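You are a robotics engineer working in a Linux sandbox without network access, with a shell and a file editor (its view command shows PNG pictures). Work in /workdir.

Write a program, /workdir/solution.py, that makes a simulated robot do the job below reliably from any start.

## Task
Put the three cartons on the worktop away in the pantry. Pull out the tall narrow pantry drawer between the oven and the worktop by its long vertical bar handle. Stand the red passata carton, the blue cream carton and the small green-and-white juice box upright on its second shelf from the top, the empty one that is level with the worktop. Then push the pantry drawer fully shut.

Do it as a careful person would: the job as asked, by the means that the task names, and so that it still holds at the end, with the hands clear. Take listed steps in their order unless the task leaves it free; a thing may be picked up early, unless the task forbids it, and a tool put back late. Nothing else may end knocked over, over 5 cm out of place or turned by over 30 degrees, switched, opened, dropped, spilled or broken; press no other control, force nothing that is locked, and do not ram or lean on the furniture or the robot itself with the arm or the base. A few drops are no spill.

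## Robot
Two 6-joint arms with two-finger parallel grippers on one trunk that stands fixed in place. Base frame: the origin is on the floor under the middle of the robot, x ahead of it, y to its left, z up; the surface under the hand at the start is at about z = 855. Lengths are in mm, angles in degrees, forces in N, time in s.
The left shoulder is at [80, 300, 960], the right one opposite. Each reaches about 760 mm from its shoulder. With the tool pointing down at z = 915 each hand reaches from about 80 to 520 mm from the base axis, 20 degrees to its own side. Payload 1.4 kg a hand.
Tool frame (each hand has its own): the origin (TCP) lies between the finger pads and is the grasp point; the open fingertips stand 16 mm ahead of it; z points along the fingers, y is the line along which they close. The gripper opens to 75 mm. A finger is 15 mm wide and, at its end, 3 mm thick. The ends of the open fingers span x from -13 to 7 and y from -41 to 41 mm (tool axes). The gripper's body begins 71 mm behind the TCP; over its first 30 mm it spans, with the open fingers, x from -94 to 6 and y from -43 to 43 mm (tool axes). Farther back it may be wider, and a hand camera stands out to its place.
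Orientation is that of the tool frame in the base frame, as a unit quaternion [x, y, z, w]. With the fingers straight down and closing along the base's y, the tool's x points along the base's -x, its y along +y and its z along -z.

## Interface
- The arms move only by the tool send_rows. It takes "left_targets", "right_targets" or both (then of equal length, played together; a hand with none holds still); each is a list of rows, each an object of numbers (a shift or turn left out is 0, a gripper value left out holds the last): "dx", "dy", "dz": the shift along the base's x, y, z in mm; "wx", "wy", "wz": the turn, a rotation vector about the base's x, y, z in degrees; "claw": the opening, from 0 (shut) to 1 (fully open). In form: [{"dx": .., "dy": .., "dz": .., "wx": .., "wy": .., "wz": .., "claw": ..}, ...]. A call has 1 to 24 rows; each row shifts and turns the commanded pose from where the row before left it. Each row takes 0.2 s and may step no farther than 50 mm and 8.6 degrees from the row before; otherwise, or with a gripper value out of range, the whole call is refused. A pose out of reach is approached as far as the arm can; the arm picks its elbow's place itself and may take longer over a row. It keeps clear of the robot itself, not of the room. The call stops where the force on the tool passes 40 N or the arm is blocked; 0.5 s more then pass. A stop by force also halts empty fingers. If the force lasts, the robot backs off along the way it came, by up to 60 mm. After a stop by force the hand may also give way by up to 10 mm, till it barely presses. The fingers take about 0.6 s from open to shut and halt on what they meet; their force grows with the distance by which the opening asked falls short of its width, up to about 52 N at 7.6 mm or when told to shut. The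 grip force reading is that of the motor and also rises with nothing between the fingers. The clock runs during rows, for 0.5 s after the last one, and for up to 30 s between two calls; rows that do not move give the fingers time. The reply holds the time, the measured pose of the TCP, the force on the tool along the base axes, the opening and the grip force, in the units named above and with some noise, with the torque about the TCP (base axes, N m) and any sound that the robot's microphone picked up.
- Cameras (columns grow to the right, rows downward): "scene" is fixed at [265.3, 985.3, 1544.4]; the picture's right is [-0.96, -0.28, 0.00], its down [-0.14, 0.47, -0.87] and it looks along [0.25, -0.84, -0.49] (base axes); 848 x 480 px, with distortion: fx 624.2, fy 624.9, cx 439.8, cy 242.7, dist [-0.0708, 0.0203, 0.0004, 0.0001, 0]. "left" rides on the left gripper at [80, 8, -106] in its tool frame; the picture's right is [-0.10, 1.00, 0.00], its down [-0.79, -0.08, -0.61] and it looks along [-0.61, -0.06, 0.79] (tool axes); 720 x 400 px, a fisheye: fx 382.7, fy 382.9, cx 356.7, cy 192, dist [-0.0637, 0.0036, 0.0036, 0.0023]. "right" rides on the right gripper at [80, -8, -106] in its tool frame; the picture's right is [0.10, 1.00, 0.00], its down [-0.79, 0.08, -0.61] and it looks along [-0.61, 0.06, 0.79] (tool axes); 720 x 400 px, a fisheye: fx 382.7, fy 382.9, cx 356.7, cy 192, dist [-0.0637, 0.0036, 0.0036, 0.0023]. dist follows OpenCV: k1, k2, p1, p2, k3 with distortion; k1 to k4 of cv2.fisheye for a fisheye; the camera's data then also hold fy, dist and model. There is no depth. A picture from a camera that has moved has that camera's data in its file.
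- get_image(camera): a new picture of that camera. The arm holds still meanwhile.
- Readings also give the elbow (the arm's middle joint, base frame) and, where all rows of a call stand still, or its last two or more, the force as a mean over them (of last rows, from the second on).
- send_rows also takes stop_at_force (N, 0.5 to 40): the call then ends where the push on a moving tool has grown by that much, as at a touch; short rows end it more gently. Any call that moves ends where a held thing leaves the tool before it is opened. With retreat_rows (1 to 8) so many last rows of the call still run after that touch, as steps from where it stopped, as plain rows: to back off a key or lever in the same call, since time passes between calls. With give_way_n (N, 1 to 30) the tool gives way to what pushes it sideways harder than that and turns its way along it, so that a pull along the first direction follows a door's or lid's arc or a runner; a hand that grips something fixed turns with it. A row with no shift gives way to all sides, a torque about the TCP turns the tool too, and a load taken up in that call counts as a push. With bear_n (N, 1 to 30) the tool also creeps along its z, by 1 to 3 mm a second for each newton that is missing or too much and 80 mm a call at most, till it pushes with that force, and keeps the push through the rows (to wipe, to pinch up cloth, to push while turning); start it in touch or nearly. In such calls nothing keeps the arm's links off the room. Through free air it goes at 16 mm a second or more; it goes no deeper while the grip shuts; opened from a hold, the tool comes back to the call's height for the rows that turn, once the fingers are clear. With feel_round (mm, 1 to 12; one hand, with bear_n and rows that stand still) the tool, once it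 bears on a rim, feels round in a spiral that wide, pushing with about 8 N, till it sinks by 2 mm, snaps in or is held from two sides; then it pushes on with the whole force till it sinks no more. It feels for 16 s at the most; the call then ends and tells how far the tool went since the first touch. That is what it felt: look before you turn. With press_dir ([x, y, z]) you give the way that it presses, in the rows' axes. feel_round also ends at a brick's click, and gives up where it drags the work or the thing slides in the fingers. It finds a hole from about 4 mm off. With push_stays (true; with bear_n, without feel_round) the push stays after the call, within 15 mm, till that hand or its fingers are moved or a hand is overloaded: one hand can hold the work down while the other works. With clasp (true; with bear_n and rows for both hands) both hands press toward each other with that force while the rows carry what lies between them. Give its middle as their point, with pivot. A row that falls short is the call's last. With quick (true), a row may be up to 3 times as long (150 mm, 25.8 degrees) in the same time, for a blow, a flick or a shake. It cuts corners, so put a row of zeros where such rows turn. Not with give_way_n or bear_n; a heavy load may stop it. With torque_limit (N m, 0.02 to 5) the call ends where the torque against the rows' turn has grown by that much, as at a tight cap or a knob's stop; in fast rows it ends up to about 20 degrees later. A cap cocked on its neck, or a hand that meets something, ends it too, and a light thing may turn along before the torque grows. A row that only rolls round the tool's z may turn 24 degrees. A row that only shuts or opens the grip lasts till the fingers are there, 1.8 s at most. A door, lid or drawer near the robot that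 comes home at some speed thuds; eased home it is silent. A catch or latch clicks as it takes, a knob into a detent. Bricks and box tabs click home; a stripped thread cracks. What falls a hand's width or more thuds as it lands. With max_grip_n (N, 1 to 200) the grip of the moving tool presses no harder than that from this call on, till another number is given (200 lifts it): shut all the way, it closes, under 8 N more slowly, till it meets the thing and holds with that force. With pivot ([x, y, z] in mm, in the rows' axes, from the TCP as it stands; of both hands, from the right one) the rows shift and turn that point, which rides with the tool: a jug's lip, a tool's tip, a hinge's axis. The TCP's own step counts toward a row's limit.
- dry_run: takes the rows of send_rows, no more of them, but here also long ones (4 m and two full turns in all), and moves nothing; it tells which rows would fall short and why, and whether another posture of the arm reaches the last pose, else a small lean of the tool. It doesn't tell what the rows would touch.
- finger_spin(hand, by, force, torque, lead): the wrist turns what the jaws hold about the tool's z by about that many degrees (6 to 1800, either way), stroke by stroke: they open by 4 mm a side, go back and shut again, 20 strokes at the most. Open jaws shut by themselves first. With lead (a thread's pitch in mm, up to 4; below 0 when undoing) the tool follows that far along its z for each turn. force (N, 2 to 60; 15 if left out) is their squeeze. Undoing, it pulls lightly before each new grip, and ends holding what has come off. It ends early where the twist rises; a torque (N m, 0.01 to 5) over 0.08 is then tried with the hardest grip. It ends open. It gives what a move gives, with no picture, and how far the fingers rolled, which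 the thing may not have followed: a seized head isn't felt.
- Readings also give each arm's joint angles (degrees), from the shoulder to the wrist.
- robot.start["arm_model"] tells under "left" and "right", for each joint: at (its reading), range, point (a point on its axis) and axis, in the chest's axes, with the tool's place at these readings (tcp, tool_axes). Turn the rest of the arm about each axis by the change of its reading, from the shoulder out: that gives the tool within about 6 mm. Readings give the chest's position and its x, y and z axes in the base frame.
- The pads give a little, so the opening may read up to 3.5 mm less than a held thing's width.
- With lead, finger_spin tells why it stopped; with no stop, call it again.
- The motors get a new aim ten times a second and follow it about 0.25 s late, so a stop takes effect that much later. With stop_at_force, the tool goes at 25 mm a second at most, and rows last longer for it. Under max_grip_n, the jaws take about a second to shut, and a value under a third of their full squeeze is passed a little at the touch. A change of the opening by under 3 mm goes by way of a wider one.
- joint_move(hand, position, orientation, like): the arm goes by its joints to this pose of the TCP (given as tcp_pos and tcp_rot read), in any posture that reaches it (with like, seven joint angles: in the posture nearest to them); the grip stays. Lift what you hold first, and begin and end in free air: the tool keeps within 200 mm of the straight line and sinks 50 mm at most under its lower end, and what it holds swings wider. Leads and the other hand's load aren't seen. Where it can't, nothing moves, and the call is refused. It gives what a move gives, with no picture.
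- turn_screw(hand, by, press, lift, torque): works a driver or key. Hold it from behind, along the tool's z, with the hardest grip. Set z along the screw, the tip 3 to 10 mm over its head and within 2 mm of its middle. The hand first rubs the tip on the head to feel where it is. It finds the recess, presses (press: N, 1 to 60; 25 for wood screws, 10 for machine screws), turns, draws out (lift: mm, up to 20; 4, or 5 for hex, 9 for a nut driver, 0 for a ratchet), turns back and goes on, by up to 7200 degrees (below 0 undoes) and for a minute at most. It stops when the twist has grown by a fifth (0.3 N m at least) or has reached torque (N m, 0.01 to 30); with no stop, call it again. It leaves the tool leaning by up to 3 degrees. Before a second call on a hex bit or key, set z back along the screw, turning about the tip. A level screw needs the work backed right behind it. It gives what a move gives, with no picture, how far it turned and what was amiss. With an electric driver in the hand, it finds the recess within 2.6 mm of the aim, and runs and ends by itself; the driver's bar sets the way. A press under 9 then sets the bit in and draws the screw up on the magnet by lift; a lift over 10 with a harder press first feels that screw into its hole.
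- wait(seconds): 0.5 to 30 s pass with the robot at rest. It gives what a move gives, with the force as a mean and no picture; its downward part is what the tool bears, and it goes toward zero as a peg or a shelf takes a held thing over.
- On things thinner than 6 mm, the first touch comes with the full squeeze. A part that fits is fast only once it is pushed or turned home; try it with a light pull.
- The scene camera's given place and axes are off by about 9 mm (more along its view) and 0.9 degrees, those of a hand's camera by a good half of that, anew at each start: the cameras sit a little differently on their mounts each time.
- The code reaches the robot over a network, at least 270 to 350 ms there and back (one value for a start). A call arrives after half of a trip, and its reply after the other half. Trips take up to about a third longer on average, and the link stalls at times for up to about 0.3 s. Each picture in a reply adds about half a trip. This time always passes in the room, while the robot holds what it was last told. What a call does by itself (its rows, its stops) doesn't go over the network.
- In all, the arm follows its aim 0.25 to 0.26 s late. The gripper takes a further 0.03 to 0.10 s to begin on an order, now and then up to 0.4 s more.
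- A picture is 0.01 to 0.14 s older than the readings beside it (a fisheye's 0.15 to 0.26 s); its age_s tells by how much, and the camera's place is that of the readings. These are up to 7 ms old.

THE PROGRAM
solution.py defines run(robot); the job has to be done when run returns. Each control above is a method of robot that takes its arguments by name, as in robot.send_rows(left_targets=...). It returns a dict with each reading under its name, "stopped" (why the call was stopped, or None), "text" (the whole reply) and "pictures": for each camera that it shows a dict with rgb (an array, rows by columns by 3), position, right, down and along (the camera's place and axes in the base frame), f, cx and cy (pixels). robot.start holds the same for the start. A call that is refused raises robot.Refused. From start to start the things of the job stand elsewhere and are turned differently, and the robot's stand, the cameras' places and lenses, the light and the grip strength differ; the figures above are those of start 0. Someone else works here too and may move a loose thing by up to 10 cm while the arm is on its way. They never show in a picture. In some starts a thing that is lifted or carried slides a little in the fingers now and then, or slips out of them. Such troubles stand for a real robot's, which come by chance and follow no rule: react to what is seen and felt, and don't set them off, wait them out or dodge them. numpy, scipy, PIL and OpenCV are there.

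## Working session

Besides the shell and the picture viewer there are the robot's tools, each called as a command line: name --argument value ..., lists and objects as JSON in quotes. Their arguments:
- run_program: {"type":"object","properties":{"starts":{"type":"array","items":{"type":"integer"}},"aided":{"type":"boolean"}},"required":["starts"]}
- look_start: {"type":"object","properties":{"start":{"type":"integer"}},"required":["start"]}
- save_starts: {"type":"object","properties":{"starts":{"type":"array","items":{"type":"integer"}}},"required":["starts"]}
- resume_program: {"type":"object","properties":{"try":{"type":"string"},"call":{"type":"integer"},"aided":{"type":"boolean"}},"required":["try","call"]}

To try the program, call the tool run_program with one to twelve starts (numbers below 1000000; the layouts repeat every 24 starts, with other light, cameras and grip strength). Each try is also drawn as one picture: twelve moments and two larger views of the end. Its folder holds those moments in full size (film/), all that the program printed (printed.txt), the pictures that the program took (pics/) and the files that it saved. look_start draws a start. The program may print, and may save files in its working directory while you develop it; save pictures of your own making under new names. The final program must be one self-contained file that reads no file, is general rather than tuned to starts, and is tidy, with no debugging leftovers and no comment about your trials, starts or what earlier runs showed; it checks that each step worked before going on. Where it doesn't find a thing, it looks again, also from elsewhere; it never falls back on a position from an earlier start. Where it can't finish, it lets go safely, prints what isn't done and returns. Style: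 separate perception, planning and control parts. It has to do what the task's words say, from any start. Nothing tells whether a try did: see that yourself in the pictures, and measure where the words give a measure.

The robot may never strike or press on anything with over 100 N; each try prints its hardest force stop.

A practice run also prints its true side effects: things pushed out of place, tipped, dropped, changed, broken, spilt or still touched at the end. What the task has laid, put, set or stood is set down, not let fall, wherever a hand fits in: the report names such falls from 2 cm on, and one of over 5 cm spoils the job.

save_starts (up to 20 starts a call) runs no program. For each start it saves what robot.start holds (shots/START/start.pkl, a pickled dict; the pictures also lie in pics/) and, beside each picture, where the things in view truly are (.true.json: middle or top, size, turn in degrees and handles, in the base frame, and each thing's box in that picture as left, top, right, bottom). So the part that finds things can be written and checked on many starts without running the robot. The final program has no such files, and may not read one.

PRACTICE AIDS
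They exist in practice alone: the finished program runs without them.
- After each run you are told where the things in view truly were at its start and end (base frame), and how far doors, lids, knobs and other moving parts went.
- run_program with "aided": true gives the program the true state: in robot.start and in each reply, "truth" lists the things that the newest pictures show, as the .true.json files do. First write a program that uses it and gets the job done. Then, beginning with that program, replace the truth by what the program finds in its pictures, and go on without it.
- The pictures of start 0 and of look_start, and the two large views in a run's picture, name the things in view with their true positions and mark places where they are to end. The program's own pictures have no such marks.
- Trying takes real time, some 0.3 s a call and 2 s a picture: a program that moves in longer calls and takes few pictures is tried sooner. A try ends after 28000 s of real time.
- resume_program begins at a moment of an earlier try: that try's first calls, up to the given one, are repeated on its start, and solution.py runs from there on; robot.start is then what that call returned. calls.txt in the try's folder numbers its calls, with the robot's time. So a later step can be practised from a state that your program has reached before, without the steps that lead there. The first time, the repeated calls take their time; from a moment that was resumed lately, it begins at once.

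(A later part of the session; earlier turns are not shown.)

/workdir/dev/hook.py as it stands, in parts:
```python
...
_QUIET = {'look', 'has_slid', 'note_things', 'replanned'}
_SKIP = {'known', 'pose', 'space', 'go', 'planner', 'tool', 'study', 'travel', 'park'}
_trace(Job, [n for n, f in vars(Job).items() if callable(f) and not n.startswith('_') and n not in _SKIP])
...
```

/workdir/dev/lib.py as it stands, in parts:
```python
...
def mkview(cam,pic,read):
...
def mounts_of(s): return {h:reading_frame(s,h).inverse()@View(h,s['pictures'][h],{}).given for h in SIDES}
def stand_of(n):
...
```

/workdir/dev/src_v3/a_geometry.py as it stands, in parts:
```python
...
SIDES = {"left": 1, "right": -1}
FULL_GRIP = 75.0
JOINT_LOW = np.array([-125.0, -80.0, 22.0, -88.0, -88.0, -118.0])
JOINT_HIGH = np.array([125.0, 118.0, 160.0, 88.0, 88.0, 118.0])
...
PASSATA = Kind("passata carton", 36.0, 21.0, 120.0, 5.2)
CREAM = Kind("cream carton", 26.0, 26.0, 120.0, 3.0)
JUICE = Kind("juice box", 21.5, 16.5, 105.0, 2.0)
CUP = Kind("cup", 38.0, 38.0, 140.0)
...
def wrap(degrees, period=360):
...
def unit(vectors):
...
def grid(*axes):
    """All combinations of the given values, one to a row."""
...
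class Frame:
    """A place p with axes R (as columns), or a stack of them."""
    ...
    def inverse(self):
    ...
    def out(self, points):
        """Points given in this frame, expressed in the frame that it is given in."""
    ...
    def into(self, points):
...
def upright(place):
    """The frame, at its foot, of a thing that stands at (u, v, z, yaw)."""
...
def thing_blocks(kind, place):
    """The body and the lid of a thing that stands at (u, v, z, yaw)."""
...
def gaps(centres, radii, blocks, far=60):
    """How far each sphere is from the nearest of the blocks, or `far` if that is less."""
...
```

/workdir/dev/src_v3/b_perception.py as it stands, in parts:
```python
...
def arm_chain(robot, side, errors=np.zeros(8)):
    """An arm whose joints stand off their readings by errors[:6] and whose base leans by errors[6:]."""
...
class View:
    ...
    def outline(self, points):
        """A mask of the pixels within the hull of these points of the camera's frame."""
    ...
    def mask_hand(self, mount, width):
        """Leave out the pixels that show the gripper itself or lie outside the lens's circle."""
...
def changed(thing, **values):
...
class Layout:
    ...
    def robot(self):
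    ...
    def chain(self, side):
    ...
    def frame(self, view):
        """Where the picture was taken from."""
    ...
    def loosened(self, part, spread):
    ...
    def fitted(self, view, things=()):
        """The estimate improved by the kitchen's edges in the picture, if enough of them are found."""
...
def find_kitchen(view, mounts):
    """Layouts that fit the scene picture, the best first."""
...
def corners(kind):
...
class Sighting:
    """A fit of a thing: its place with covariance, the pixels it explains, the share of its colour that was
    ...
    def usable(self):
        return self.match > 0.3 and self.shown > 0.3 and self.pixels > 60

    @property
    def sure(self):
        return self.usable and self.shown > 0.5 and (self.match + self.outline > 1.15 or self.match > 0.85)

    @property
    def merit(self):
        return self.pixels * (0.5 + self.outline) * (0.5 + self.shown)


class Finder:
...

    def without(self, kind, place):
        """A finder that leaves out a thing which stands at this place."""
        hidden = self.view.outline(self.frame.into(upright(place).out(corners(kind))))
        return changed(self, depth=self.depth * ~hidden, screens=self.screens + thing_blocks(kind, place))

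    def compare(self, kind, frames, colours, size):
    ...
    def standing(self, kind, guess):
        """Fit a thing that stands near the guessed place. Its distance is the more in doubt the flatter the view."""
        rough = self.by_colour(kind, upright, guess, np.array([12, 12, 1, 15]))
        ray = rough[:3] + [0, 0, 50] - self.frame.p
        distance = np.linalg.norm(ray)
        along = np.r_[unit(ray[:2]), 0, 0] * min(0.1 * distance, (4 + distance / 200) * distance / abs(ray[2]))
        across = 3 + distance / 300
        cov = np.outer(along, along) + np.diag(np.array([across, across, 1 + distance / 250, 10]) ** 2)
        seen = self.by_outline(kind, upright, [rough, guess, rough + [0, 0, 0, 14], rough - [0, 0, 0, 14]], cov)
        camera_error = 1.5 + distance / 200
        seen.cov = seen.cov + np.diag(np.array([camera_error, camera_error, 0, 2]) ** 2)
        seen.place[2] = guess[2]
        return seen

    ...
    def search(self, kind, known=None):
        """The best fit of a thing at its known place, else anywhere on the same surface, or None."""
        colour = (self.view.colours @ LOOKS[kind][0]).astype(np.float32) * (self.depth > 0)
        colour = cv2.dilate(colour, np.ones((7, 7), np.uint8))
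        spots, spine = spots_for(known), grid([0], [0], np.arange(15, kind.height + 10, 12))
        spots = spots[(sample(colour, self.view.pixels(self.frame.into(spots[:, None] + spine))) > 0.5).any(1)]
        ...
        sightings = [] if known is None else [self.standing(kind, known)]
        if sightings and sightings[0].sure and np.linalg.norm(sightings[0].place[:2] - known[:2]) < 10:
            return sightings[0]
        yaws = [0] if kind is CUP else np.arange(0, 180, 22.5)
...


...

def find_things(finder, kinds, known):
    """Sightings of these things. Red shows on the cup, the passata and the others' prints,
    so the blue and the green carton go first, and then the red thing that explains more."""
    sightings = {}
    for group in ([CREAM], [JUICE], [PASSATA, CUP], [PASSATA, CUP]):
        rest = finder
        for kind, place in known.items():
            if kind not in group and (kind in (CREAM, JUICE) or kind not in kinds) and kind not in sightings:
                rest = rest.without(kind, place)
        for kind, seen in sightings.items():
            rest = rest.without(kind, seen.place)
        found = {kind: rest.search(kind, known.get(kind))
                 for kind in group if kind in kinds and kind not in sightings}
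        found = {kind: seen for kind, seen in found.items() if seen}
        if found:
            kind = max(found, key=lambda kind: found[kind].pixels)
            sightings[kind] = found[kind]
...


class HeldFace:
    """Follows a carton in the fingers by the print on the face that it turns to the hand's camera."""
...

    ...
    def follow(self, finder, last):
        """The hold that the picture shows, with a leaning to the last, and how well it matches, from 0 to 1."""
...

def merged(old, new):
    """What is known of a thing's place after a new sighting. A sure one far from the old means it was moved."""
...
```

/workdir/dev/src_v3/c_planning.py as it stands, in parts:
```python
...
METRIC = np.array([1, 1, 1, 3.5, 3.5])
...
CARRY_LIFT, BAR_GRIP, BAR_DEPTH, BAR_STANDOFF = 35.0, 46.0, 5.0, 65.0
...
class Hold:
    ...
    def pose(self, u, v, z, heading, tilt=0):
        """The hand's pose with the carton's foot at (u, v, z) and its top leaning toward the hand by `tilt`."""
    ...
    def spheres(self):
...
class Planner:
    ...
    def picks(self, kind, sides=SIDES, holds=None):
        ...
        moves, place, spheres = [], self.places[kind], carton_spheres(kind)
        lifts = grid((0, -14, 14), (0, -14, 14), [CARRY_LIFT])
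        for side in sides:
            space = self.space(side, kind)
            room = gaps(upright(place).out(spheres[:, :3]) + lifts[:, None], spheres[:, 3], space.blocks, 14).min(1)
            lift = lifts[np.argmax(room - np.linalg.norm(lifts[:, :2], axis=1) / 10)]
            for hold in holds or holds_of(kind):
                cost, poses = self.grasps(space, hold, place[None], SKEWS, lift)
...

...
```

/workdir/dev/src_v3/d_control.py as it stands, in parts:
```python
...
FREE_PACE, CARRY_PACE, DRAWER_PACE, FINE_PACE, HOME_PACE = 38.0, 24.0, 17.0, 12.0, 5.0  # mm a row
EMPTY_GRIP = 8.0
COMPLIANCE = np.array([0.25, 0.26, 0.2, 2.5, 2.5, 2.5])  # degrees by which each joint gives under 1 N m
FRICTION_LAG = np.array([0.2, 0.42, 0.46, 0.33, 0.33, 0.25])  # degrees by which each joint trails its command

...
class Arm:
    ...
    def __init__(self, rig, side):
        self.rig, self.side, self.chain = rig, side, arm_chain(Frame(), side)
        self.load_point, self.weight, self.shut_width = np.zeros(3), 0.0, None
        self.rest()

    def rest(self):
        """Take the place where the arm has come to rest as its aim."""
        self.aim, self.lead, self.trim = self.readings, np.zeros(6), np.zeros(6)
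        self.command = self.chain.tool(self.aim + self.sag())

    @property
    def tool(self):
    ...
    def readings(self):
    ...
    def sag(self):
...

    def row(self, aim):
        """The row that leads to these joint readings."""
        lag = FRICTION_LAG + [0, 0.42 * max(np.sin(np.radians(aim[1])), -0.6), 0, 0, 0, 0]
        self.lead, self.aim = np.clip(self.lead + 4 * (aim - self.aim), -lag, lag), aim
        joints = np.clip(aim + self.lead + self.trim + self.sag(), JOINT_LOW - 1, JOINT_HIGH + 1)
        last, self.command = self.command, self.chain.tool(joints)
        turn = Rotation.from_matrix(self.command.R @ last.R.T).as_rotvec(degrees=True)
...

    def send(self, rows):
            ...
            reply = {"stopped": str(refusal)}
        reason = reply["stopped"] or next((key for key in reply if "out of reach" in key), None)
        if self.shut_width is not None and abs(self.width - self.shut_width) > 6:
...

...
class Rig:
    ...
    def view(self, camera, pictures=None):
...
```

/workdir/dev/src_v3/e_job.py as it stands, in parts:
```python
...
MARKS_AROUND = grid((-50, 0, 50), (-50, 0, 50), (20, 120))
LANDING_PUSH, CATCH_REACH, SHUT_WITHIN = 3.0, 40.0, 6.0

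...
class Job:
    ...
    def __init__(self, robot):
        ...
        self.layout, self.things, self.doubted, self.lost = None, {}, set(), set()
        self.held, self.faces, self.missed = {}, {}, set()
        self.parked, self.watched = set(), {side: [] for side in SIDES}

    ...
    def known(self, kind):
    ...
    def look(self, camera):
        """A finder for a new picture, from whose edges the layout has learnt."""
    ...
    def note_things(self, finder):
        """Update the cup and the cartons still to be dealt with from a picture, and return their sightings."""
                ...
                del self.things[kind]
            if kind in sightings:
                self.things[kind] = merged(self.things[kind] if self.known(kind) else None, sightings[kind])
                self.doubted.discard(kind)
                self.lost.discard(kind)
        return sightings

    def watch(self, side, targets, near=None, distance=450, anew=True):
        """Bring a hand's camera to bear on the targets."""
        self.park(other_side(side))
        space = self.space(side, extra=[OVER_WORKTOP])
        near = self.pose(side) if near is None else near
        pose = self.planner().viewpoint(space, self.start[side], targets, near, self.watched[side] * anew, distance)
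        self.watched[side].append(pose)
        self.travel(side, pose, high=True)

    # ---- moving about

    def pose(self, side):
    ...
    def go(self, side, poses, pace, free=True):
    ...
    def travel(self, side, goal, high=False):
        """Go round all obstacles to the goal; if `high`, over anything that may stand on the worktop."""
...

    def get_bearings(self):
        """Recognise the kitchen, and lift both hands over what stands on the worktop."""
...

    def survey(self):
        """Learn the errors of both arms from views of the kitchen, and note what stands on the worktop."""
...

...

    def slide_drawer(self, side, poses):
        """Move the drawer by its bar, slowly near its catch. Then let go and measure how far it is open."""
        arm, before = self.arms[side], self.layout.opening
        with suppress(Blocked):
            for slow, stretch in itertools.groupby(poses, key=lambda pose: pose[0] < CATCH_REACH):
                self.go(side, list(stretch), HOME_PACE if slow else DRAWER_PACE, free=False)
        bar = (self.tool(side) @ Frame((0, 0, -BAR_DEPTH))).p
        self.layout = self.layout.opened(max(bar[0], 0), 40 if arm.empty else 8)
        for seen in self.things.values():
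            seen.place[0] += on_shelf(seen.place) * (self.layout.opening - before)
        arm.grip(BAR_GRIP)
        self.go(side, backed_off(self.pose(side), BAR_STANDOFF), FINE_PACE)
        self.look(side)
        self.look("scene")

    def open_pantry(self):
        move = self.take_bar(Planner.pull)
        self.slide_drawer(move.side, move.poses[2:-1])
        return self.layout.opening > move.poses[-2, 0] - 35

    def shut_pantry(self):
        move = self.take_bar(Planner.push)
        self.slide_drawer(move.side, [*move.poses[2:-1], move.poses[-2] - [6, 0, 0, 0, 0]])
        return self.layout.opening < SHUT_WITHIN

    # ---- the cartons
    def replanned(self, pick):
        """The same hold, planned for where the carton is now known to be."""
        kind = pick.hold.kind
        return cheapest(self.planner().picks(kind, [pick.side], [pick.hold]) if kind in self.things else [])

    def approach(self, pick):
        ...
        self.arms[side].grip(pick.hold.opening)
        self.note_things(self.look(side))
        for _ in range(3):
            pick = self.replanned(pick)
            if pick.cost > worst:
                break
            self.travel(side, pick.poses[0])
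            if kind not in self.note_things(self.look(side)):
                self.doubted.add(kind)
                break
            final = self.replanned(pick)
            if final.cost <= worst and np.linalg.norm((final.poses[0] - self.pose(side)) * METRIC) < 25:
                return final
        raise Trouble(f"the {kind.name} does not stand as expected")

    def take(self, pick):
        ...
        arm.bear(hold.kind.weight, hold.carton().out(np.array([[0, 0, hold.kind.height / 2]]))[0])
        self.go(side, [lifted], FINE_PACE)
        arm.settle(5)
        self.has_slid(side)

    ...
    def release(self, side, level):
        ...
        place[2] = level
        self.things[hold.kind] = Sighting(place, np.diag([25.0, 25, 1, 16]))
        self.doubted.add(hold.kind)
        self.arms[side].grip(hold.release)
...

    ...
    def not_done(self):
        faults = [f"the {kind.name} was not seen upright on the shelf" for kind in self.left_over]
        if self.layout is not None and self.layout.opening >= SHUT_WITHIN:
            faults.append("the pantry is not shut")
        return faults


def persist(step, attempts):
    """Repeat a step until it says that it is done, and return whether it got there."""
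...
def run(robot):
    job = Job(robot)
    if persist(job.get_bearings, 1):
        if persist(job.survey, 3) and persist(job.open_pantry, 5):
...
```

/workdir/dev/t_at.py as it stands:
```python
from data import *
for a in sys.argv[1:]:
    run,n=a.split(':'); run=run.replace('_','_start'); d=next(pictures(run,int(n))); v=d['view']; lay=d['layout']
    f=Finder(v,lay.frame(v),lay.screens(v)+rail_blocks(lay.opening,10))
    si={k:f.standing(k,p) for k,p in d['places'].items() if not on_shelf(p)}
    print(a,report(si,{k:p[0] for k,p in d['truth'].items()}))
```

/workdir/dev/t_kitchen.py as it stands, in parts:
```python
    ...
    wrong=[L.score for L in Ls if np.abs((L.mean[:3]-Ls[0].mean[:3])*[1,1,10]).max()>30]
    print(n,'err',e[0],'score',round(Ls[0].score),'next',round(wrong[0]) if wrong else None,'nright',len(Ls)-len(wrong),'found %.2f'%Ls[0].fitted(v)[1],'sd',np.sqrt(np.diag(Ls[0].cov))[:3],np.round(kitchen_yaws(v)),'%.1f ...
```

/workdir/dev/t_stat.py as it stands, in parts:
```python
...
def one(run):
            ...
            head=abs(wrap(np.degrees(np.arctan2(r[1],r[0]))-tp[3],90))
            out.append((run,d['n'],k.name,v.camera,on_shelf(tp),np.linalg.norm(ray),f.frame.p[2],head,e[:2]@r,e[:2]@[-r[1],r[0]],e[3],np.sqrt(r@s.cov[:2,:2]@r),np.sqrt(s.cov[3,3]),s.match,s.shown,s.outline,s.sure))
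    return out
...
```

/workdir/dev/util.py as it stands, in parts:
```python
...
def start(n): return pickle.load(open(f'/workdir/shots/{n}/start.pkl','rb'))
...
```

```bash
cd /workdir && python3 - <<'EOF'
import re
def sub(path, a, b):
    s=open(path).read(); assert s.count(a)==1,(path,a,s.count(a)); open(path,'w').write(s.replace(a,b))
P='src/b_perception.py'
sub(P,'''        return self.match > 0.3 and self.shown > 0.3 and self.pixels > 60

    @property
    def sure(self):
        return self.usable and self.shown > 0.5 and (self.match + self.outline > 1.15 or self.match > 0.85)

    @property
    def merit(self):
        return self.pixels * (0.5 + self.outline) * (0.5 + self.shown)
''','''        return (self.match > 0.3 or self.match + self.outline > 1.05) and self.shown > 0.2 and self.pixels > 60

    @property
    def good(self):
        return self.usable and (self.match + self.outline > 1.15 or self.match > 0.85)

    @property
    def sure(self):
        return self.good and self.shown > 0.85

    @property
    def merit(self):
        return self.pixels * (0.5 + self.outline) * (0.5 + self.shown)

    def confirms(self, place):
        return place is not None and self.good and np.linalg.norm(self.place[:2] - place[:2]) < 10
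''')
sub(P,'''    def without(self, kind, place):
        """A finder that leaves out a thing which stands at this place."""
        hidden = self.view.outline(self.frame.into(upright(place).out(corners(kind))))
        return changed(self, depth=self.depth * ~hidden, screens=self.screens + thing_blocks(kind, place))
''','''    def without(self, kind, place, alike=False):
        """A finder that leaves out a thing at this place and what it hides; if it looks `alike` the thing
        that is sought, also whatever may stand in front of it."""
        points = self.frame.into(upright(place).out(corners(kind)))
        reach = 0.0 if alike else float(np.linalg.norm(points, axis=1).min() - 30)
        depth = np.where(self.view.outline(points), np.minimum(self.depth, reach), self.depth)
        return changed(self, depth=depth, screens=self.screens + thing_blocks(kind, place))
''')
sub(P,'''        """Fit a thing that stands near the guessed place. Its distance is the more in doubt the flatter the view."""
''','''        """Fit a thing that stands near the guessed place. Its distance is the more in doubt the flatter
        the view is and the more of it is hidden."""
''')
sub(P,'''        camera_error = 1.5 + distance / 200
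        seen.cov = seen.cov + np.diag(np.array([camera_error, camera_error, 0, 2]) ** 2)
''','''        camera_error, hidden = 1.5 + distance / 200, max(0.0, 0.92 - seen.shown)
        along = np.r_[unit(ray[:2]), 0, 0] * 40 * hidden
        errors = np.array([camera_error, camera_error, 0, np.hypot(2, 700 / distance) + 50 * hidden])
        seen.cov = seen.cov + np.outer(along, along) + np.diag(errors ** 2)
''')
sub(P,'''        if sightings and sightings[0].sure and np.linalg.norm(sightings[0].place[:2] - known[:2]) < 10:
''','''        if sightings and sightings[0].confirms(known):
''')
s=open(P).read()
a=s.index('def find_things'); b=s.index('class HeldFace')
s=s[:a]+'''def find_things(finder, kinds, known):
    """Sightings of these things. Red shows on the cup, the passata and the others' prints, so the blue and
    the green carton go first, and then the red thing that is still in its place or explains more."""
    sightings = {}
    for group in ([CREAM], [JUICE], [PASSATA, CUP], [PASSATA, CUP]):
        rest, sought = finder, [kind for kind in group if kind in kinds and kind not in sightings]
        for kind, place in (known | {kind: seen.place for kind, seen in sightings.items()}).items():
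            rest = rest if kind in sought else rest.without(kind, place, alike=kind in group)
        found = {kind: seen for kind in sought if (seen := rest.search(kind, known.get(kind)))}
        if found:
            kind = max(found, key=lambda kind: (found[kind].confirms(known.get(kind)), found[kind].pixels))
            sightings[kind] = found[kind]
    return sightings


'''+s[b:]
a=s.index('def merged')
s=s[:a]+'''def merged(old, new, drift):
    """What two sightings tell together of a thing that may have drifted so far, or None if they disagree."""
    change = new.place - old.place
    change[3] = wrap(change[3], 180)
    loose = old.cov + np.diag(np.array([1, 1, 1, 0.7]) * drift) ** 2
    weight = np.linalg.inv(loose + new.cov)
    if change @ weight @ change > 16:
        return None
    return replace(new, place=old.place + loose @ weight @ change * [1, 1, 0, 1], cov=loose @ weight @ new.cov)

'''
open(P,'w').write(s)

J='src/e_job.py'
sub(J,'''            if kind in sightings:
                self.things[kind] = merged(self.things[kind] if self.known(kind) else None, sightings[kind])
                self.doubted.discard(kind)
                self.lost.discard(kind)
        return sightings
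''','''            if kind in sightings:
                self.note(kind, sightings[kind])
        return sightings

    def note(self, kind, seen):
        """A place is known once a sighting is sure or two agree, and in doubt once a fair one disagrees."""
        both = kind in self.things and merged(self.things[kind], seen, 1.5 if self.known(kind) else 8)
        if both or seen.sure:
            self.things[kind] = both or seen
            self.doubted.discard(kind)
            self.lost.discard(kind)
        elif not self.known(kind):
            self.things[kind] = seen
            self.doubted.add(kind)
        elif seen.shown > 0.5:
            self.doubted.add(kind)
''')
EOF
grep -n "merged" src/*.py
```

```text
src/b_perception.py:732:def merged(old, new, drift):
src/e_job.py:78:        both = kind in self.things and merged(self.things[kind], seen, 1.5 if self.known(kind) else 8)
src/e_job.py:327:            self.things[hold.kind] = merged(self.things[hold.kind], seen)
```

```bash
cd /workdir && python3 - <<'EOF'
def sub(path, a, b):
    s=open(path).read(); assert s.count(a)==1,(path,a,s.count(a)); open(path,'w').write(s.replace(a,b))
J='src/e_job.py'
sub(J,"1.5 if self.known(kind) else 8)","1.5 if self.known(kind) else 6)")
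sub(J,'''        self.things[hold.kind] = Sighting(place, np.diag([25.0, 25, 1, 16]))
''','''        self.things[hold.kind] = Sighting(place, 4 * np.eye(4))
''')
sub(J,'''            self.things[hold.kind] = merged(self.things[hold.kind], seen)
            self.doubted.discard(hold.kind)
''','''            self.note(hold.kind, seen)
''')
sub(J,"[pick.hold]) if kind in self.things else [])","[pick.hold]) if self.known(kind) else [])")
sub(J,'''        self.note_things(self.look(side))
        for _ in range(3):
            pick = self.replanned(pick)
            if pick.cost > worst:
                break
            self.travel(side, pick.poses[0])
            if kind not in self.note_things(self.look(side)):
                self.doubted.add(kind)
                break
            final = self.replanned(pick)
            if final.cost <= worst and np.linalg.norm((final.poses[0] - self.pose(side)) * METRIC) < 25:
                return final
        raise''','''        self.note_things(self.look(side))
        pick, lookout = self.replanned(pick), self.pose(side)
        for tolerance in (25, 25, 35):
            if pick.cost > worst:
                break
            self.travel(side, pick.poses[0])
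            if kind not in self.note_things(self.look(side)):
                self.doubted.add(kind)
            pick = self.replanned(pick)
            if pick.cost <= worst and np.linalg.norm((pick.poses[0] - self.pose(side)) * METRIC) < tolerance:
                return pick
        self.travel(side, lookout)
        raise''')
sub(J,'''    def slide_drawer(self, side, poses):
        """Move the drawer by its bar, slowly near its catch. Then let go and measure how far it is open."""
        arm, before = self.arms[side], self.layout.opening
        with suppress(Blocked):
            for slow, stretch in itertools.groupby(poses, key=lambda pose: pose[0] < CATCH_REACH):
                self.go(side, list(stretch), HOME_PACE if slow else DRAWER_PACE, free=False)
        bar =''','''    def slide_drawer(self, side, poses):
        """Move the drawer by its bar, slowly near its catch."""
        for slow, stretch in itertools.groupby(poses, key=lambda pose: pose[0] < CATCH_REACH):
            self.go(side, list(stretch), HOME_PACE if slow else DRAWER_PACE, free=False)

    def push_home(self, side):
        """Push on in small steps. Returns whether the catch has clicked or the drawer goes no farther."""
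        for _ in range(6):
            home = self.arms[side].clicked
            self.go(side, [self.pose(side) - [4, 0, 0, 0, 0]], HOME_PACE, free=False)
            if home or (self.layout.robot.R @ self.arms[side].force)[0] > HOME_PUSH:
                return True
        return self.arms[side].clicked

    def leave_bar(self, side):
        """Let go of the handle bar and measure how far the drawer is open."""
        arm, before = self.arms[side], self.layout.opening
        bar =''')
sub(J,'''        self.slide_drawer(move.side, move.poses[2:-1])
        return self.layout.opening > move.poses[-2, 0] - 35
''','''        self.shut = False
        with suppress(Blocked):
            self.slide_drawer(move.side, move.poses[2:-1])
        self.leave_bar(move.side)
        return self.layout.opening > move.poses[-2, 0] - 35
''')
sub(J,'''        self.slide_drawer(move.side, [*move.poses[2:-1], move.poses[-2] - [6, 0, 0, 0, 0]])
        return self.layout.opening < SHUT_WITHIN
''','''        self.arms[move.side].clicked = home = False
        with suppress(Blocked):
            self.slide_drawer(move.side, move.poses[2:-1])
            home = self.push_home(move.side)
        self.leave_bar(move.side)
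        self.shut = (home or self.arms[move.side].clicked) and self.layout.opening < SHUT_WITHIN
        return self.shut
''')
sub(J,'''        if self.layout is not None and self.layout.opening >= SHUT_WITHIN:
            faults.append("the pantry is not shut")
        return faults
''','''        return faults + ["the pantry is not shut"] * (not self.shut)
''')
sub(J,'''        self.held, self.faces, self.missed = {}, {}, set()
''','''        self.held, self.faces, self.missed, self.shut = {}, {}, set(), True
''')
sub(J,"LANDING_PUSH, CATCH_REACH, SHUT_WITHIN = 3.0, 40.0, 6.0","LANDING_PUSH, HOME_PUSH = 3.0, 24.0  # N\nCATCH_REACH, SHUT_WITHIN = 40.0, 6.0")
sub(J,"        self.go(side, [lifted], FINE_PACE)\n","        self.go(side, [lifted], HOME_PACE)\n")

C='src/d_control.py'
sub(C,'''EMPTY_GRIP = 8.0
''','''EMPTY_GRIP = 8.0
MOST_AHEAD = 42.0  # mm by which a command may lie beyond its aim before the arm would count as blocked
''')
sub(C,'''        self.load_point, self.weight, self.shut_width = np.zeros(3), 0.0, None
''','''        self.load_point, self.weight, self.shut_width, self.clicked = np.zeros(3), 0.0, None, False
''')
sub(C,'''        self.aim, self.lead, self.trim = self.readings, np.zeros(6), np.zeros(6)
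        self.command = self.chain.tool(self.aim + self.sag())
''','''        self.aim, self.trim = self.readings, np.zeros(6)
        self.lead = -np.clip(self.sag(), -self.lag(), self.lag())
        self.command = self.chain.tool(self.aim + self.lead + self.sag())
''')
sub(C,'''    @property
    def empty(self):''','''    @property
    def force(self):
        return np.array(self.rig.reply[f"{self.side}_contact_force"])

    @property
    def empty(self):''')
sub(C,'''    def row(self, aim):
        """The row that leads to these joint readings."""
        lag = FRICTION_LAG + [0, 0.42 * max(np.sin(np.radians(aim[1])), -0.6), 0, 0, 0, 0]
        self.lead, self.aim = np.clip(self.lead + 4 * (aim - self.aim), -lag, lag), aim
        joints = np.clip(aim + self.lead + self.trim + self.sag(), JOINT_LOW - 1, JOINT_HIGH + 1)
''','''    def lag(self):
        return FRICTION_LAG + [0, 0.42 * max(np.sin(np.radians(self.aim[1])), -0.6), 0, 0, 0, 0]

    def row(self, aim):
        """The row that leads to these joint readings."""
        self.lead, self.aim = np.clip(self.lead + 4 * (aim - self.aim), -self.lag(), self.lag()), aim
        beyond = self.lead + self.trim + self.sag()
        beyond /= max(1, np.linalg.norm(self.chain.tool(aim + beyond).p - self.chain.tool(aim).p) / MOST_AHEAD)
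        joints = np.clip(aim + beyond, JOINT_LOW - 1, JOINT_HIGH + 1)
''')
sub(C,'''        reason = reply["stopped"] or''','''        self.clicked |= "click" in str(reply.get("heard"))
        reason = reply["stopped"] or''')

L='src/c_planning.py'
sub(L,'''        lifts = grid((0, -14, 14), (0, -14, 14), [CARRY_LIFT])
        for side in sides:
            space = self.space(side, kind)
            room = gaps(upright(place).out(spheres[:, :3]) + lifts[:, None], spheres[:, 3], space.blocks, 14).min(1)
            lift = lifts[np.argmax(room - np.linalg.norm(lifts[:, :2], axis=1) / 10)]
''','''        dodges = grid((0, -14, 14), (0, -14, 14), [0])
        for side in sides:
            space = self.space(side, kind)
            lifts = dodges + np.r_[4 * unit(space.chain.base.p[:2] - place[:2]), CARRY_LIFT]
            room = gaps(upright(place).out(spheres[:, :3]) + lifts[:, None], spheres[:, 3], space.blocks, 14).min(1)
            lift = lifts[np.argmax(room - np.linalg.norm(dodges, axis=1) / 10)]
''')
EOF
sed -i "s/_SKIP = {'known',/_SKIP = {'known', 'note',/" dev/hook.py
./build.sh dev
sed -i 's/\.fitted(v)\[1\]/.score/; s/,s.outline,s.sure))/,s.outline,s.sure))/' dev/t_kitchen.py
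cp dev/stat.pkl dev/stat_old.pkl; (time python3 dev/t_stat.py $(ls runs | grep 009_)) 2>&1 | tail -3; python3 dev/t_stat2.py
```

```text
2205 solution.py
real	2m48.492s
user	4m57.027s
sys	0m4.206s
shelf                                  sure1 n 24 along  21.8/10.6 max  104 lat  3.5 max  10 yaw  6.6/ 4.6 max  18
shelf                                  sure0 n 13 along  51.4/21.7 max  182 lat  4.5 max  12 yaw 30.2/23.0 max  86
d0-200 head0-14 shown0-0.88            sure1 n  1 along   6.0/ 4.8 max    6 lat  1.7 max   2 yaw 15.8/ 7.8 max  16
d0-200 head0-14 shown0-0.88            sure0 n 10 along   4.7/13.3 max   10 lat  2.7 max   7 yaw  7.9/20.2 max  18
d0-200 head0-14 shown0.88-2            sure1 n 30 along   3.5/ 2.9 max    9 lat  3.1 max   8 yaw  4.8/ 4.8 max  10
d0-200 head14-46 shown0-0.88           sure0 n  8 along   8.5/21.0 max   16 lat  3.9 max   8 yaw  0.8/30.2 max   1
d0-200 head14-46 shown0.88-2           sure1 n  1 along   9.0/ 3.3 max    9 lat  1.0 max   1 yaw 10.2/ 4.0 max  10
d200-330 head0-14 shown0-0.88          sure0 n 12 along   8.6/14.1 max   28 lat  2.2 max   4 yaw  4.5/19.4 max   9
d200-330 head0-14 shown0.88-2          sure1 n 37 along   4.1/ 3.6 max   14 lat  1.9 max   4 yaw  4.0/ 4.4 max  14
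d200-330 head14-46 shown0-0.88         sure1 n  4 along   8.8/ 4.8 max   12 lat  3.7 max   7 yaw  9.5/ 6.9 max  19
d200-330 head14-46 shown0-0.88         sure0 n 13 along  10.5/15.8 max   27 lat  4.0 max   9 yaw 13.7/22.0 max  37
d200-330 head14-46 shown0.88-2         sure1 n 34 along   2.8/ 3.7 max    6 lat  2.5 max   8 yaw  3.3/ 3.2 max  13
d330-900 head0-14 shown0-0.88          sure1 n  1 along   0.4/ 4.9 max    0 lat  0.2 max   0 yaw  1.0/ 5.8 max   1
d330-900 head0-14 shown0-0.88          sure0 n  4 along   3.3/14.4 max    6 lat  3.2 max   6 yaw  5.2/18.8 max  10
d330-900 head0-14 shown0.88-2          sure1 n 23 along   3.7/ 5.0 max   13 lat  1.8 max   4 yaw  3.1/ 3.6 max   7
d330-900 head14-46 shown0-0.88         sure0 n 15 along  80.4/24.4 max  162 lat  5.4 max  14 yaw 22.3/27.6 max  79
d330-900 head14-46 shown0.88-2         sure1 n 33 along   2.4/ 5.0 max    7 lat  1.6 max   6 yaw  2.7/ 3.1 max  13
('009_start24', 38, 'juice box', 'right') [0.0, 345.9, 994.73, 16.87, 6.59, -5.53, -13.31, 4.84, 2.97, 0.88, 1.0, 0.93, 1.0]
('009_start26', 214, 'juice box', 'left') [1.0, 412.07, 982.52, 17.8, 8.57, -6.59, -13.38, 6.39, 3.04, 0.75, 0.95, 0.81, 1.0]
('009_start26', 214, 'passata carton', 'left') [1.0, 470.07, 982.52, 26.13, 104.27, -2.41, -3.69, 46.14, 6.79, 0.34, 0.9, 0.94, 1.0]
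('009_start30', 40, 'juice box', 'right') [0.0, 206.04, 984.55, 2.21, 5.85, 0.53, 14.19, 3.08, 4.03, 1.11, 1.0, 0.72, 1.0]
('009_start30', 63, 'passata carton', 'left') [0.0, 226.35, 898.71, 14.78, 12.18, 6.71, 18.96, 3.98, 8.47, 0.83, 0.86, 0.86, 1.0]
('009_start31', 113, 'passata carton', 'right') [1.0, 371.3, 1016.68, 20.22, 12.69, -8.7, -16.73, 5.16, 2.78, 0.48, 0.96, 0.83, 1.0]
('009_start33', 42, 'juice box', 'right') [0.0, 197.65, 933.89, 2.01, 5.96, 1.66, 15.8, 4.75, 7.82, 1.14, 0.85, 0.84, 1.0]
('009_start33', 88, 'passata carton', 'right') [0.0, 307.39, 1093.24, 16.56, 6.09, 7.58, 12.75, 4.3, 2.86, 0.82, 1.0, 0.78, 1.0]
('009_start37', 67, 'passata carton', 'right') [0.0, 278.11, 917.63, 13.68, 14.34, 2.94, -0.37, 3.35, 3.71, 0.85, 1.0, 0.95, 1.0]
('009_start39', 186, 'passata carton', 'left') [1.0, 352.43, 1028.99, 20.82, 8.84, -9.79, -17.64, 4.79, 2.81, 0.5, 0.97, 0.71, 1.0]
('009_start40', 66, 'passata carton', 'right') [0.0, 379.59, 1092.02, 7.34, 12.61, -0.97, 2.15, 4.76, 4.26, 0.84, 1.0, 0.91, 1.0]
```

save_starts --starts '[48,49,50,51,52,53,54,55,56,57,58,59,60,61,62,63,64,65,66,67]'

```text
shots/48: start.pkl, pics/000_scene.true.json, pics/000_right.true.json, pics/000_left.true.json
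shots/49: start.pkl, pics/000_scene.true.json, pics/000_right.true.json, pics/000_left.true.json
shots/50: start.pkl, pics/000_scene.true.json, pics/000_right.true.json, pics/000_left.true.json
shots/51: start.pkl, pics/000_scene.true.json, pics/000_right.true.json, pics/000_left.true.json
shots/52: start.pkl, pics/000_scene.true.json, pics/000_right.true.json, pics/000_left.true.json
shots/53: start.pkl, pics/000_scene.true.json, pics/000_right.true.json, pics/000_left.true.json
shots/54: start.pkl, pics/000_scene.true.json, pics/000_right.true.json, pics/000_left.true.json
shots/55: start.pkl, pics/000_scene.true.json, pics/000_right.true.json, pics/000_left.true.json
shots/56: start.pkl, pics/000_scene.true.json, pics/000_right.true.json, pics/000_left.true.json
shots/57: start.pkl, pics/000_scene.true.json, pics/000_right.true.json, pics/000_left.true.json
shots/58: start.pkl, pics/000_scene.true.json, pics/000_right.true.json, pics/000_left.true.json
shots/59: start.pkl, pics/000_scene.true.json, pics/000_right.true.json, pics/000_left.true.json
shots/60: start.pkl, pics/000_scene.true.json, pics/000_right.true.json, pics/000_left.true.json
shots/61: start.pkl, pics/000_scene.true.json, pics/000_right.true.json, pics/000_left.true.json
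shots/62: start.pkl, pics/000_scene.true.json, pics/000_right.true.json, pics/000_left.true.json
shots/63: start.pkl, pics/000_scene.true.json, pics/000_right.true.json, pics/000_left.true.json
shots/64: start.pkl, pics/000_scene.true.json, pics/000_right.true.json, pics/000_left.true.json
shots/65: start.pkl, pics/000_scene.true.json, pics/000_right.true.json, pics/000_left.true.json
shots/66: start.pkl, pics/000_scene.true.json, pics/000_right.true.json, pics/000_left.true.json
shots/67: start.pkl, pics/000_scene.true.json, pics/000_right.true.json, pics/000_left.true.json
```

```bash
cd /workdir
cat dev/util.py | head -40
```

```text
import json,pickle,numpy as np,cv2
from scipy.spatial.transform import Rotation as Rot
class Cam:
    def __init__(s,d):
        s.p=np.array(d['position'],float); R=np.array([d['right'],d['down'],d['along']],float).T
        U,_,V=np.linalg.svd(R); s.R=U@V
        s.f=np.array([d['f'],d['fy']]); s.c=np.array([d['cx'],d['cy']]); s.k=np.array(d['dist']); s.fish=d['model']=='fisheye'; s.rgb=d.get('rgb')
    def project(s,P):
        X=(np.asarray(P,float)-s.p)@s.R; k=s.k
        if s.fish:
            r=np.hypot(X[...,0],X[...,1])+1e-9; t=np.arctan2(r,X[...,2]); t2=t*t
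            xy=X[...,:2]*(t*(1+t2*(k[0]+t2*(k[1]+t2*(k[2]+t2*k[3]))))/r)[...,None]; bad=t>1.3
        else:
            z=np.maximum(X[...,2],1e-3); x=X[...,0]/z; y=X[...,1]/z; r2=x*x+y*y; g=1+r2*(k[0]+r2*(k[1]+r2*k[4]))
            xy=np.stack([x*g+2*k[2]*x*y+k[3]*(r2+2*x*x),y*g+k[2]*(r2+2*y*y)+2*k[3]*x*y],-1); bad=(r2>3)|(X[...,2]<1)
        uv=xy*s.f+s.c; uv[bad]=-9999
        return uv
    def ray(s,uv):
        uv=np.asarray(uv,float).reshape(-1,1,2); K=np.array([[s.f[0],0,s.c[0]],[0,s.f[1],s.c[1]],[0,0,1]])
        xy=(cv2.fisheye.undistortPoints(uv,K,s.k) if s.fish else cv2.undistortPoints(uv,K,s.k))[:,0]
        d=np.c_[xy,np.ones(len(xy))]@s.R.T
        return d/np.linalg.norm(d,axis=1)[:,None]
def truth(n):
    T={}
    for c in ('scene','left','right'):
        for t in json.load(open(f'/workdir/shots/{n%24}/pics/000_{c}.true.json'))['things']:
            if t['name']!='lid': T.setdefault(t['name'],t)
    return T
def kframe(n):
    d=truth(n)['narrow pantry drawer']; u=np.array(d['axis']); u/=np.linalg.norm(u)
    return np.array(d['handles'][0])*[1,1,0],np.array([u,[-u[1],u[0],0],[0,0,1]]).T
def start(n): return pickle.load(open(f'/workdir/shots/{n}/start.pkl','rb'))
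def kcam(d,n):
    c=Cam(d); o,R=kframe(n); c.p=(c.p-o)@R; c.R=R.T@c.R; return c
def loadpic(path):
    d=json.load(open(path+'.json')); d['rgb']=cv2.imread(path+'.png')[...,::-1].copy(); return d
```

```bash
cd /workdir && cat > dev/t_kitchen.py <<'EOF'
from lib import *
from multiprocessing import Pool
def one(n):
    s=start(n); t=time.time(); V={c:mkview(c,s['pictures'][c],s) for c in ('scene','left','right')}; M=mounts_of(s)
    for h in SIDES: V[h].mask_hand(M[h],75)
    Ls=find_kitchen(V['scene'],M)
    b=max(Ls[:5],key=lambda g:g.fitted(V['right']).score)
    wrong=[L.score for L in Ls if np.abs((L.mean[:3]-b.mean[:3])*[1,1,10]).max()>30]
    print(n,n%24,'err',b.mean[:3]-stand_of(n),'score',round(b.score),'+R',round(b.fitted(V['right']).score-b.score),'next',round(wrong[0]) if wrong else None,'nright',len(Ls)-len(wrong),'sd',np.sqrt(np.diag(b.cov))[:3],'grey %.0f'%V['scene'].grey.mean(),flush=True)
if __name__=='__main__':
    with Pool(2) as p: p.map(one,list(map(int,sys.argv[1:])),1)
EOF
time python3 dev/t_kitchen.py $(seq 48 67)
```

```text
49 1 err [-5.6 -3.7 -0.2] score 66 +R 53 next 0 nright 2 sd [ 8.5 10.5  0.5] grey 63
48 0 err [  5.6 -11.6   0.4] score 393 +R 111 next 189 nright 7 sd [8.4 7.6 0.5] grey 91
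50 2 err [-1.1 13.2  0.1] score 134 +R 128 next 107 nright 7 sd [ 9.2 10.9  0.5] grey 81
51 3 err [-9.1  4.4 -0.1] score 138 +R 89 next 116 nright 6 sd [ 8.5 10.7  0.5] grey 83
52 4 err [ 4.8  1.7 -0.1] score 205 +R 67 next 65 nright 5 sd [6.2 8.8 0.5] grey 102
53 5 err [-1.6  0.4 -0. ] score 273 +R 78 next 16 nright 10 sd [5.9 6.8 0.6] grey 80
54 6 err [-9.3 -6.8  0.5] score 319 +R 101 next 160 nright 3 sd [10.4  8.5  0.6] grey 90
55 7 err [-0.3  5.7 -0.3] score 395 +R 119 next 215 nright 5 sd [9.3 7.3 0.5] grey 86
56 8 err [ 5.4 13.6  0.2] score 174 +R 69 next 63 nright 4 sd [6.8 7.9 0.5] grey 72
57 9 err [-18.2 -15.4   0.6] score 435 +R 67 next 405 nright 2 sd [10.7  9.4  0.5] grey 85
58 10 err [-10.1  -1.3   0.4] score 298 +R 71 next 136 nright 4 sd [5.9 5.7 0.6] grey 89
59 11 err [ 2.2 -5.7  0.1] score 263 +R 106 next 0 nright 5 sd [6.  6.3 0.6] grey 93
60 12 err [ 0.4 -0.2  0.2] score 312 +R 79 next 0 nright 5 sd [7.1 7.2 0.5] grey 72
61 13 err [-8.7 -3.2 -0.5] score 123 +R 86 next 102 nright 2 sd [7.7 9.7 0.6] grey 82
63 15 err [3.3 6.8 0.7] score 140 +R 84 next 97 nright 3 sd [ 7.6 10.3  0.5] grey 73
62 14 err [-3.   1.1 -1.1] score 342 +R 132 next 89 nright 8 sd [6.1 5.3 0.6] grey 80
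65 17 err [  2.3 -11.    0. ] score 133 +R 96 next 114 nright 2 sd [ 9.1 11.1  0.5] grey 79
64 16 err [-0.8 12.1 -0. ] score 149 +R 45 next 28 nright 4 sd [ 9.  10.3  0.5] grey 96
66 18 err [ 7.3 18.9 -0.5] score 364 +R 8 next 175 nright 5 sd [7.9 7.2 0.5] grey 92
67 19 err [  3.8 -17.3  -0.3] score 343 +R 70 next 63 nright 5 sd [6.1 7.  0.6] grey 71
real	2m0.579s
user	3m37.690s
sys	0m13.326s
```

save_starts --starts '[68,69,70,71,72,73,74,75,76,77,78,79,80,81,82,83,84,85,86,87]'

```text
shots/68: start.pkl, pics/000_scene.true.json, pics/000_right.true.json, pics/000_left.true.json
shots/69: start.pkl, pics/000_scene.true.json, pics/000_right.true.json, pics/000_left.true.json
shots/70: start.pkl, pics/000_scene.true.json, pics/000_right.true.json, pics/000_left.true.json
shots/71: start.pkl, pics/000_scene.true.json, pics/000_right.true.json, pics/000_left.true.json
shots/72: start.pkl, pics/000_scene.true.json, pics/000_right.true.json, pics/000_left.true.json
shots/73: start.pkl, pics/000_scene.true.json, pics/000_right.true.json, pics/000_left.true.json
shots/74: start.pkl, pics/000_scene.true.json, pics/000_right.true.json, pics/000_left.true.json
shots/75: start.pkl, pics/000_scene.true.json, pics/000_right.true.json, pics/000_left.true.json
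shots/76: start.pkl, pics/000_scene.true.json, pics/000_right.true.json, pics/000_left.true.json
shots/77: start.pkl, pics/000_scene.true.json, pics/000_right.true.json, pics/000_left.true.json
shots/78: start.pkl, pics/000_scene.true.json, pics/000_right.true.json, pics/000_left.true.json
shots/79: start.pkl, pics/000_scene.true.json, pics/000_right.true.json, pics/000_left.true.json
shots/80: start.pkl, pics/000_scene.true.json, pics/000_right.true.json, pics/000_left.true.json
shots/81: start.pkl, pics/000_scene.true.json, pics/000_right.true.json, pics/000_left.true.json
shots/82: start.pkl, pics/000_scene.true.json, pics/000_right.true.json, pics/000_left.true.json
shots/83: start.pkl, pics/000_scene.true.json, pics/000_right.true.json, pics/000_left.true.json
shots/84: start.pkl, pics/000_scene.true.json, pics/000_right.true.json, pics/000_left.true.json
shots/85: start.pkl, pics/000_scene.true.json, pics/000_right.true.json, pics/000_left.true.json
shots/86: start.pkl, pics/000_scene.true.json, pics/000_right.true.json, pics/000_left.true.json
shots/87: start.pkl, pics/000_scene.true.json, pics/000_right.true.json, pics/000_left.true.json
```

```bash
cd /workdir && python3 - <<'EOF'
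s=open('dev/t_kitchen.py').read()
s=s.replace("    wrong=[L.score for L in Ls if np.abs((L.mean[:3]-b.mean[:3])*[1,1,10]).max()>30]\n","    wrong=[L for L in Ls if np.abs((L.mean[:3]-b.mean[:3])*[1,1,10]).max()>30]\n")
s=s.replace("round(wrong[0]) if wrong else None","(round(wrong[0].score),round(wrong[0].fitted(V['right']).score-wrong[0].score),(wrong[0].mean[:3]-stand_of(n)).round().tolist()) if wrong else None")
open('dev/t_kitchen.py','w').write(s)
EOF
python3 dev/t_kitchen.py 57 50 51 61 65 $(seq 68 87) 2>&1 | cut -c1-170
```

```text
50 2 err [-1.1 13.2  0.1] score 134 +R 128 next (107, 115, [3.0, 54.0, 1.0]) nright 7 sd [ 9.2 10.9  0.5] grey 81
57 9 err [-18.2 -15.4   0.6] score 435 +R 67 next (405, 5, [-50.0, -14.0, 1.0]) nright 2 sd [10.7  9.4  0.5] grey 85
51 3 err [-9.1  4.4 -0.1] score 138 +R 89 next (116, 81, [-14.0, 57.0, 1.0]) nright 6 sd [ 8.5 10.7  0.5] grey 83
61 13 err [-8.7 -3.2 -0.5] score 123 +R 86 next (102, 77, [-20.0, 30.0, 1.0]) nright 2 sd [7.7 9.7 0.6] grey 82
65 17 err [  2.3 -11.    0. ] score 133 +R 96 next (114, 94, [10.0, 25.0, 1.0]) nright 2 sd [ 9.1 11.1  0.5] grey 79
68 20 err [-10.7  -6.2   0.7] score 383 +R 106 next (187, 82, [-14.0, 135.0, 1.0]) nright 3 sd [9.2 6.5 0.5] grey 102
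69 21 err [11.7  1.9 -0.9] score 349 +R 113 next (31, 0, [327.0, -33.0, -16.0]) nright 5 sd [6.2 7.  0.6] grey 65
70 22 err [-8.9  1.2 -0.6] score 151 +R 110 next (64, 36, [11.0, -118.0, -6.0]) nright 5 sd [7.6 9.8 0.6] grey 69
71 23 err [ 1.  12.1 -0.4] score 335 +R 101 next (59, 2, [-166.0, 92.0, 14.0]) nright 5 sd [5.7 7.5 0.6] grey 78
72 0 err [ 4.3  5.3 -0.3] score 374 +R 93 next (177, 54, [6.0, 177.0, -0.0]) nright 6 sd [7.7 6.2 0.5] grey 75
73 1 err [-3.3  5.8 -0.1] score 197 +R 2 next (100, 0, [11.0, 119.0, 0.0]) nright 3 sd [6.5 7.7 0.5] grey 73
74 2 err [12.4  2.6  0.6] score 242 +R 118 next (202, 90, [20.0, 35.0, 1.0]) nright 3 sd [8.1 9.7 0.5] grey 108
75 3 err [-1.1 13.3  1.1] score 124 +R 115 next (115, 116, [-3.0, -34.0, 0.0]) nright 4 sd [ 8.7 10.6  0.5] grey 93
76 4 err [ -9.2 -17.1  -1.1] score 154 +R 80 next (11, 41, [-19.0, 285.0, -1.0]) nright 3 sd [6.8 9.1 0.6] grey 78
77 5 err [ 4.9 -2.   0. ] score 274 +R 79 next (47, 0, [-113.0, 316.0, 18.0]) nright 5 sd [6.1 6.6 0.6] grey 66
78 6 err [4.9 2.5 0.9] score 106 +R 70 next (85, 71, [6.0, -28.0, 0.0]) nright 2 sd [ 8.  10.2  0.6] grey 59
79 7 err [-10.3   0.7   0.4] score 394 +R 129 next (202, 104, [-13.0, 145.0, 1.0]) nright 3 sd [9.1 6.8 0.5] grey 94
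80 8 err [-15.9 -13.6  -0.4] score 221 +R 69 next (51, 0, [-248.0, 257.0, 25.0]) nright 5 sd [7.4 8.1 0.5] grey 72
81 9 err [ -6.8 -12.4   0.1] score 478 +R 78 next (214, 0, [-9.0, -175.0, -0.0]) nright 1 sd [9.8 7.7 0.5] grey 113
82 10 err [-7.5 -2.8 -0.2] score 233 +R 67 next (139, 21, [-6.0, -140.0, -0.0]) nright 4 sd [5.8 6.4 0.6] grey 95
83 11 err [10.4  6.4 -0.6] score 331 +R 112 next (280, 82, [51.0, -26.0, -1.0]) nright 3 sd [11.7  9.5  0.5] grey 83
84 12 err [5.2 3.6 0.1] score 324 +R 60 next (109, 0, [-25.0, -64.0, 0.0]) nright 7 sd [6.9 7.1 0.5] grey 70
85 13 err [ 8.  12.1  0.5] score 213 +R 73 next (40, 0, [-210.0, 273.0, 21.0]) nright 5 sd [7.7 9.1 0.5] grey 75
86 14 err [-0.2 -1.7 -0.7] score 336 +R 131 next (37, 0, [-2.0, 161.0, 16.0]) nright 5 sd [6.2 5.2 0.6] grey 68
87 15 err [ 5.6 -7.1  0.2] score 125 +R 80 next (94, 79, [-14.0, 44.0, 2.0]) nright 4 sd [ 7.2 10.4  0.6] grey 79
```

```bash
cd /workdir && python3 - <<'EOF'
def sub(path, a, b):
    s=open(path).read(); assert s.count(a)==1,(path,a,s.count(a)); open(path,'w').write(s.replace(a,b))
J='src/e_job.py'
s=open(J).read()
a=s.index('    def get_bearings'); b=s.index('    def survey')
s=s[:a]+'''    def lift_hands(self):
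        """Lift both hands over what stands on the worktop, with their cameras looking ahead."""
        for arm in self.arms.values():
            poses = arm.chain.pose(arm.tool) + [[0, 0, 90, 0, 0], [0, 0, 170, 0, -32]]
            arm.follow(arm.chain, poses, CARRY_PACE)
        self.parked.add("right")
        return True

    def get_bearings(self):
        """Recognise the kitchen in the first pictures, or else in new ones from any camera."""
        mounts = {side: self.arms[side].chain.tool(self.start[side].readings[side]).inverse() @ self.start[side].given
                  for side in SIDES}
        for side in SIDES:
            self.start[side].mask_hand(mounts[side], FULL_GRIP)
        best = LEAST_KITCHEN_SCORE
        for view in itertools.chain([self.start["scene"]], map(self.rig.view, ("scene", "right", "left"))):
            if view.camera != "scene":
                view.mask_hand(mounts[view.camera], FULL_GRIP)
            for guess in find_kitchen(view, mounts)[:5]:
                score = guess.fitted(self.start["right"]).score
                if score > best:
                    best, self.layout = score, guess.loosened("robot", (18, 18, 0.5))
            if best > 2 * LEAST_KITCHEN_SCORE:
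                break
        return self.layout is not None

'''+s[b:]
open(J,'w').write(s)
sub(J,"CATCH_REACH, SHUT_WITHIN = 40.0, 6.0","CATCH_REACH, SHUT_WITHIN, LEAST_KITCHEN_SCORE = 40.0, 6.0, 50.0")
sub(J,"    if persist(job.get_bearings, 1):","    if persist(job.lift_hands, 1) and persist(job.get_bearings, 2):")
EOF
cat dev/replay.py; cat > /tmp/t.py <<'EOF'
import sys; sys.path.insert(0,'/workdir/dev')
from lib import *
for n in (48,49,60):
    s=start(n); V={c:mkview(c,s['pictures'][c],s) for c in ('scene','left','right')}; M=mounts_of(s)
    for h in SIDES:
        m=arm_chain(Frame(),h).tool(V[h].readings[h]).inverse()@V[h].given; print(m.p-M[h].p)
        V[h].mask_hand(M[h],75); Ls=find_kitchen(V[h],M); print(n,h,[(round(L.score),(L.mean[:3]-stand_of(n)).round().tolist()) for L in Ls[:2]])
EOF
python3 /tmp/t.py
```

```text
# replay.py RUN.. : run the layout filter again; errors of the held carton before/after each picture
from data import *
from multiprocessing import Pool
def one(run):
    Lg=pickle.load(open(f'runs/{run}/log.pkl','rb')); D=list(pictures(run)); lay=layout_of(Lg[1]['state']); lay.mounts=D[-1]['layout'].mounts
    for side in SIDES:
        lay=lay.calibrated([d['view'] for d in D if d['view'].camera==side and 'calibrate' in d['stack']]+[d['view'] for d in D if d['n']==0 and d['view'].camera==side])
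    out=[f'{run} cal tilt {lay.mean[[15,16,23,24]]}']; E=[]; face=None; last=-9; lastbar=None
    for d in D:
        v=d['view']; side=v.camera
        if d['n']==0 or 'calibrate' in d['stack']: continue
        if 'leave_bar' in d['stack'] and side!='scene': lay=lay.opened(Lg[d['n']]['state']['mean'][-1],8)
        b=v if side not in d['held'] else changed(v,free=v.free*~v.outline(lay.mounts[side].into(d['held'][side].load()[:,:3])))
        old=lay; lay=lay.fitted(b,[r for k,p in d['places'].items() for r in thing_blocks(k,p)])
        if side in d['held']:
            h=d['held'][side]; fi=Finder(v,lay.frame(v),lay.screens(v)+rail_blocks(lay.opening,10))
            if d['stack'][1]=='take' and not (face and last>d['n']-4 and h.kind==face.first.kind):
                h=replace(h,by_lid=h.height>h.kind.height); h=Finder(v,lay.frame(v),lay.screens(v)).gripped(h,lay.chain(side).tool(v.readings[side])); face=HeldFace(fi,lay.mounts[side],h)
            else: h,m=face.follow(fi,hl)
            last=d['n']; hl=h
            if h.kind in d['truth']:
                raw=d['truth'][h.kind][2]; c=d['rob'].out(np.array([raw['centre']],float))[0]
                es=[(l.chain(side).tool(v.readings[side])@h.carton()).out(np.array([[0,0,raw['size'][2]/2]]))[0]-c for l in (old,lay,d['layout'])]
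                if np.abs(es[1]).max()<16: E.append(es)
                if max(np.abs(es[0]).max(),np.abs(es[1]).max())>6.5: out.append(f"   {d['n']} {d['stack'][1]} pre {es[0]} post {es[1]} online {es[2]}")
    E=np.array(E); out.append(f'   rms pre {np.sqrt((E[:,0]**2).mean(0))} post {np.sqrt((E[:,1]**2).mean(0))} online {np.sqrt((E[:,2]**2).mean(0))} tilt {lay.mean[[15,16,23,24]]}')
    return out
if __name__=='__main__':
    with Pool(2) as p:
        for o in p.map(one,sys.argv[1:]): print('\n'.join(o))
[0. 0. 0.]
48 left [(143, [8.0, 4.0, -0.0]), (139, [-49.0, 8.0, 7.0])]
[ 0. -0. -0.]
48 right [(78, [-46.0, 302.0, 1.0]), (64, [-46.0, 210.0, 1.0])]
[ 0. -0.  0.]
49 left [(86, [-6.0, -15.0, 1.0]), (83, [-9.0, -5.0, 3.0])]
[-0.  0.  0.]
49 right [(0, [259.0, -92.0, -92.0]), (0, [259.0, 118.0, -92.0])]
[-0. -0.  0.]
60 left [(126, [30.0, 4.0, -2.0]), (123, [10.0, 9.0, 1.0])]
[-0. -0.  0.]
60 right [(31, [-198.0, -528.0, -79.0]), (16, [496.0, 625.0, 43.0])]
```

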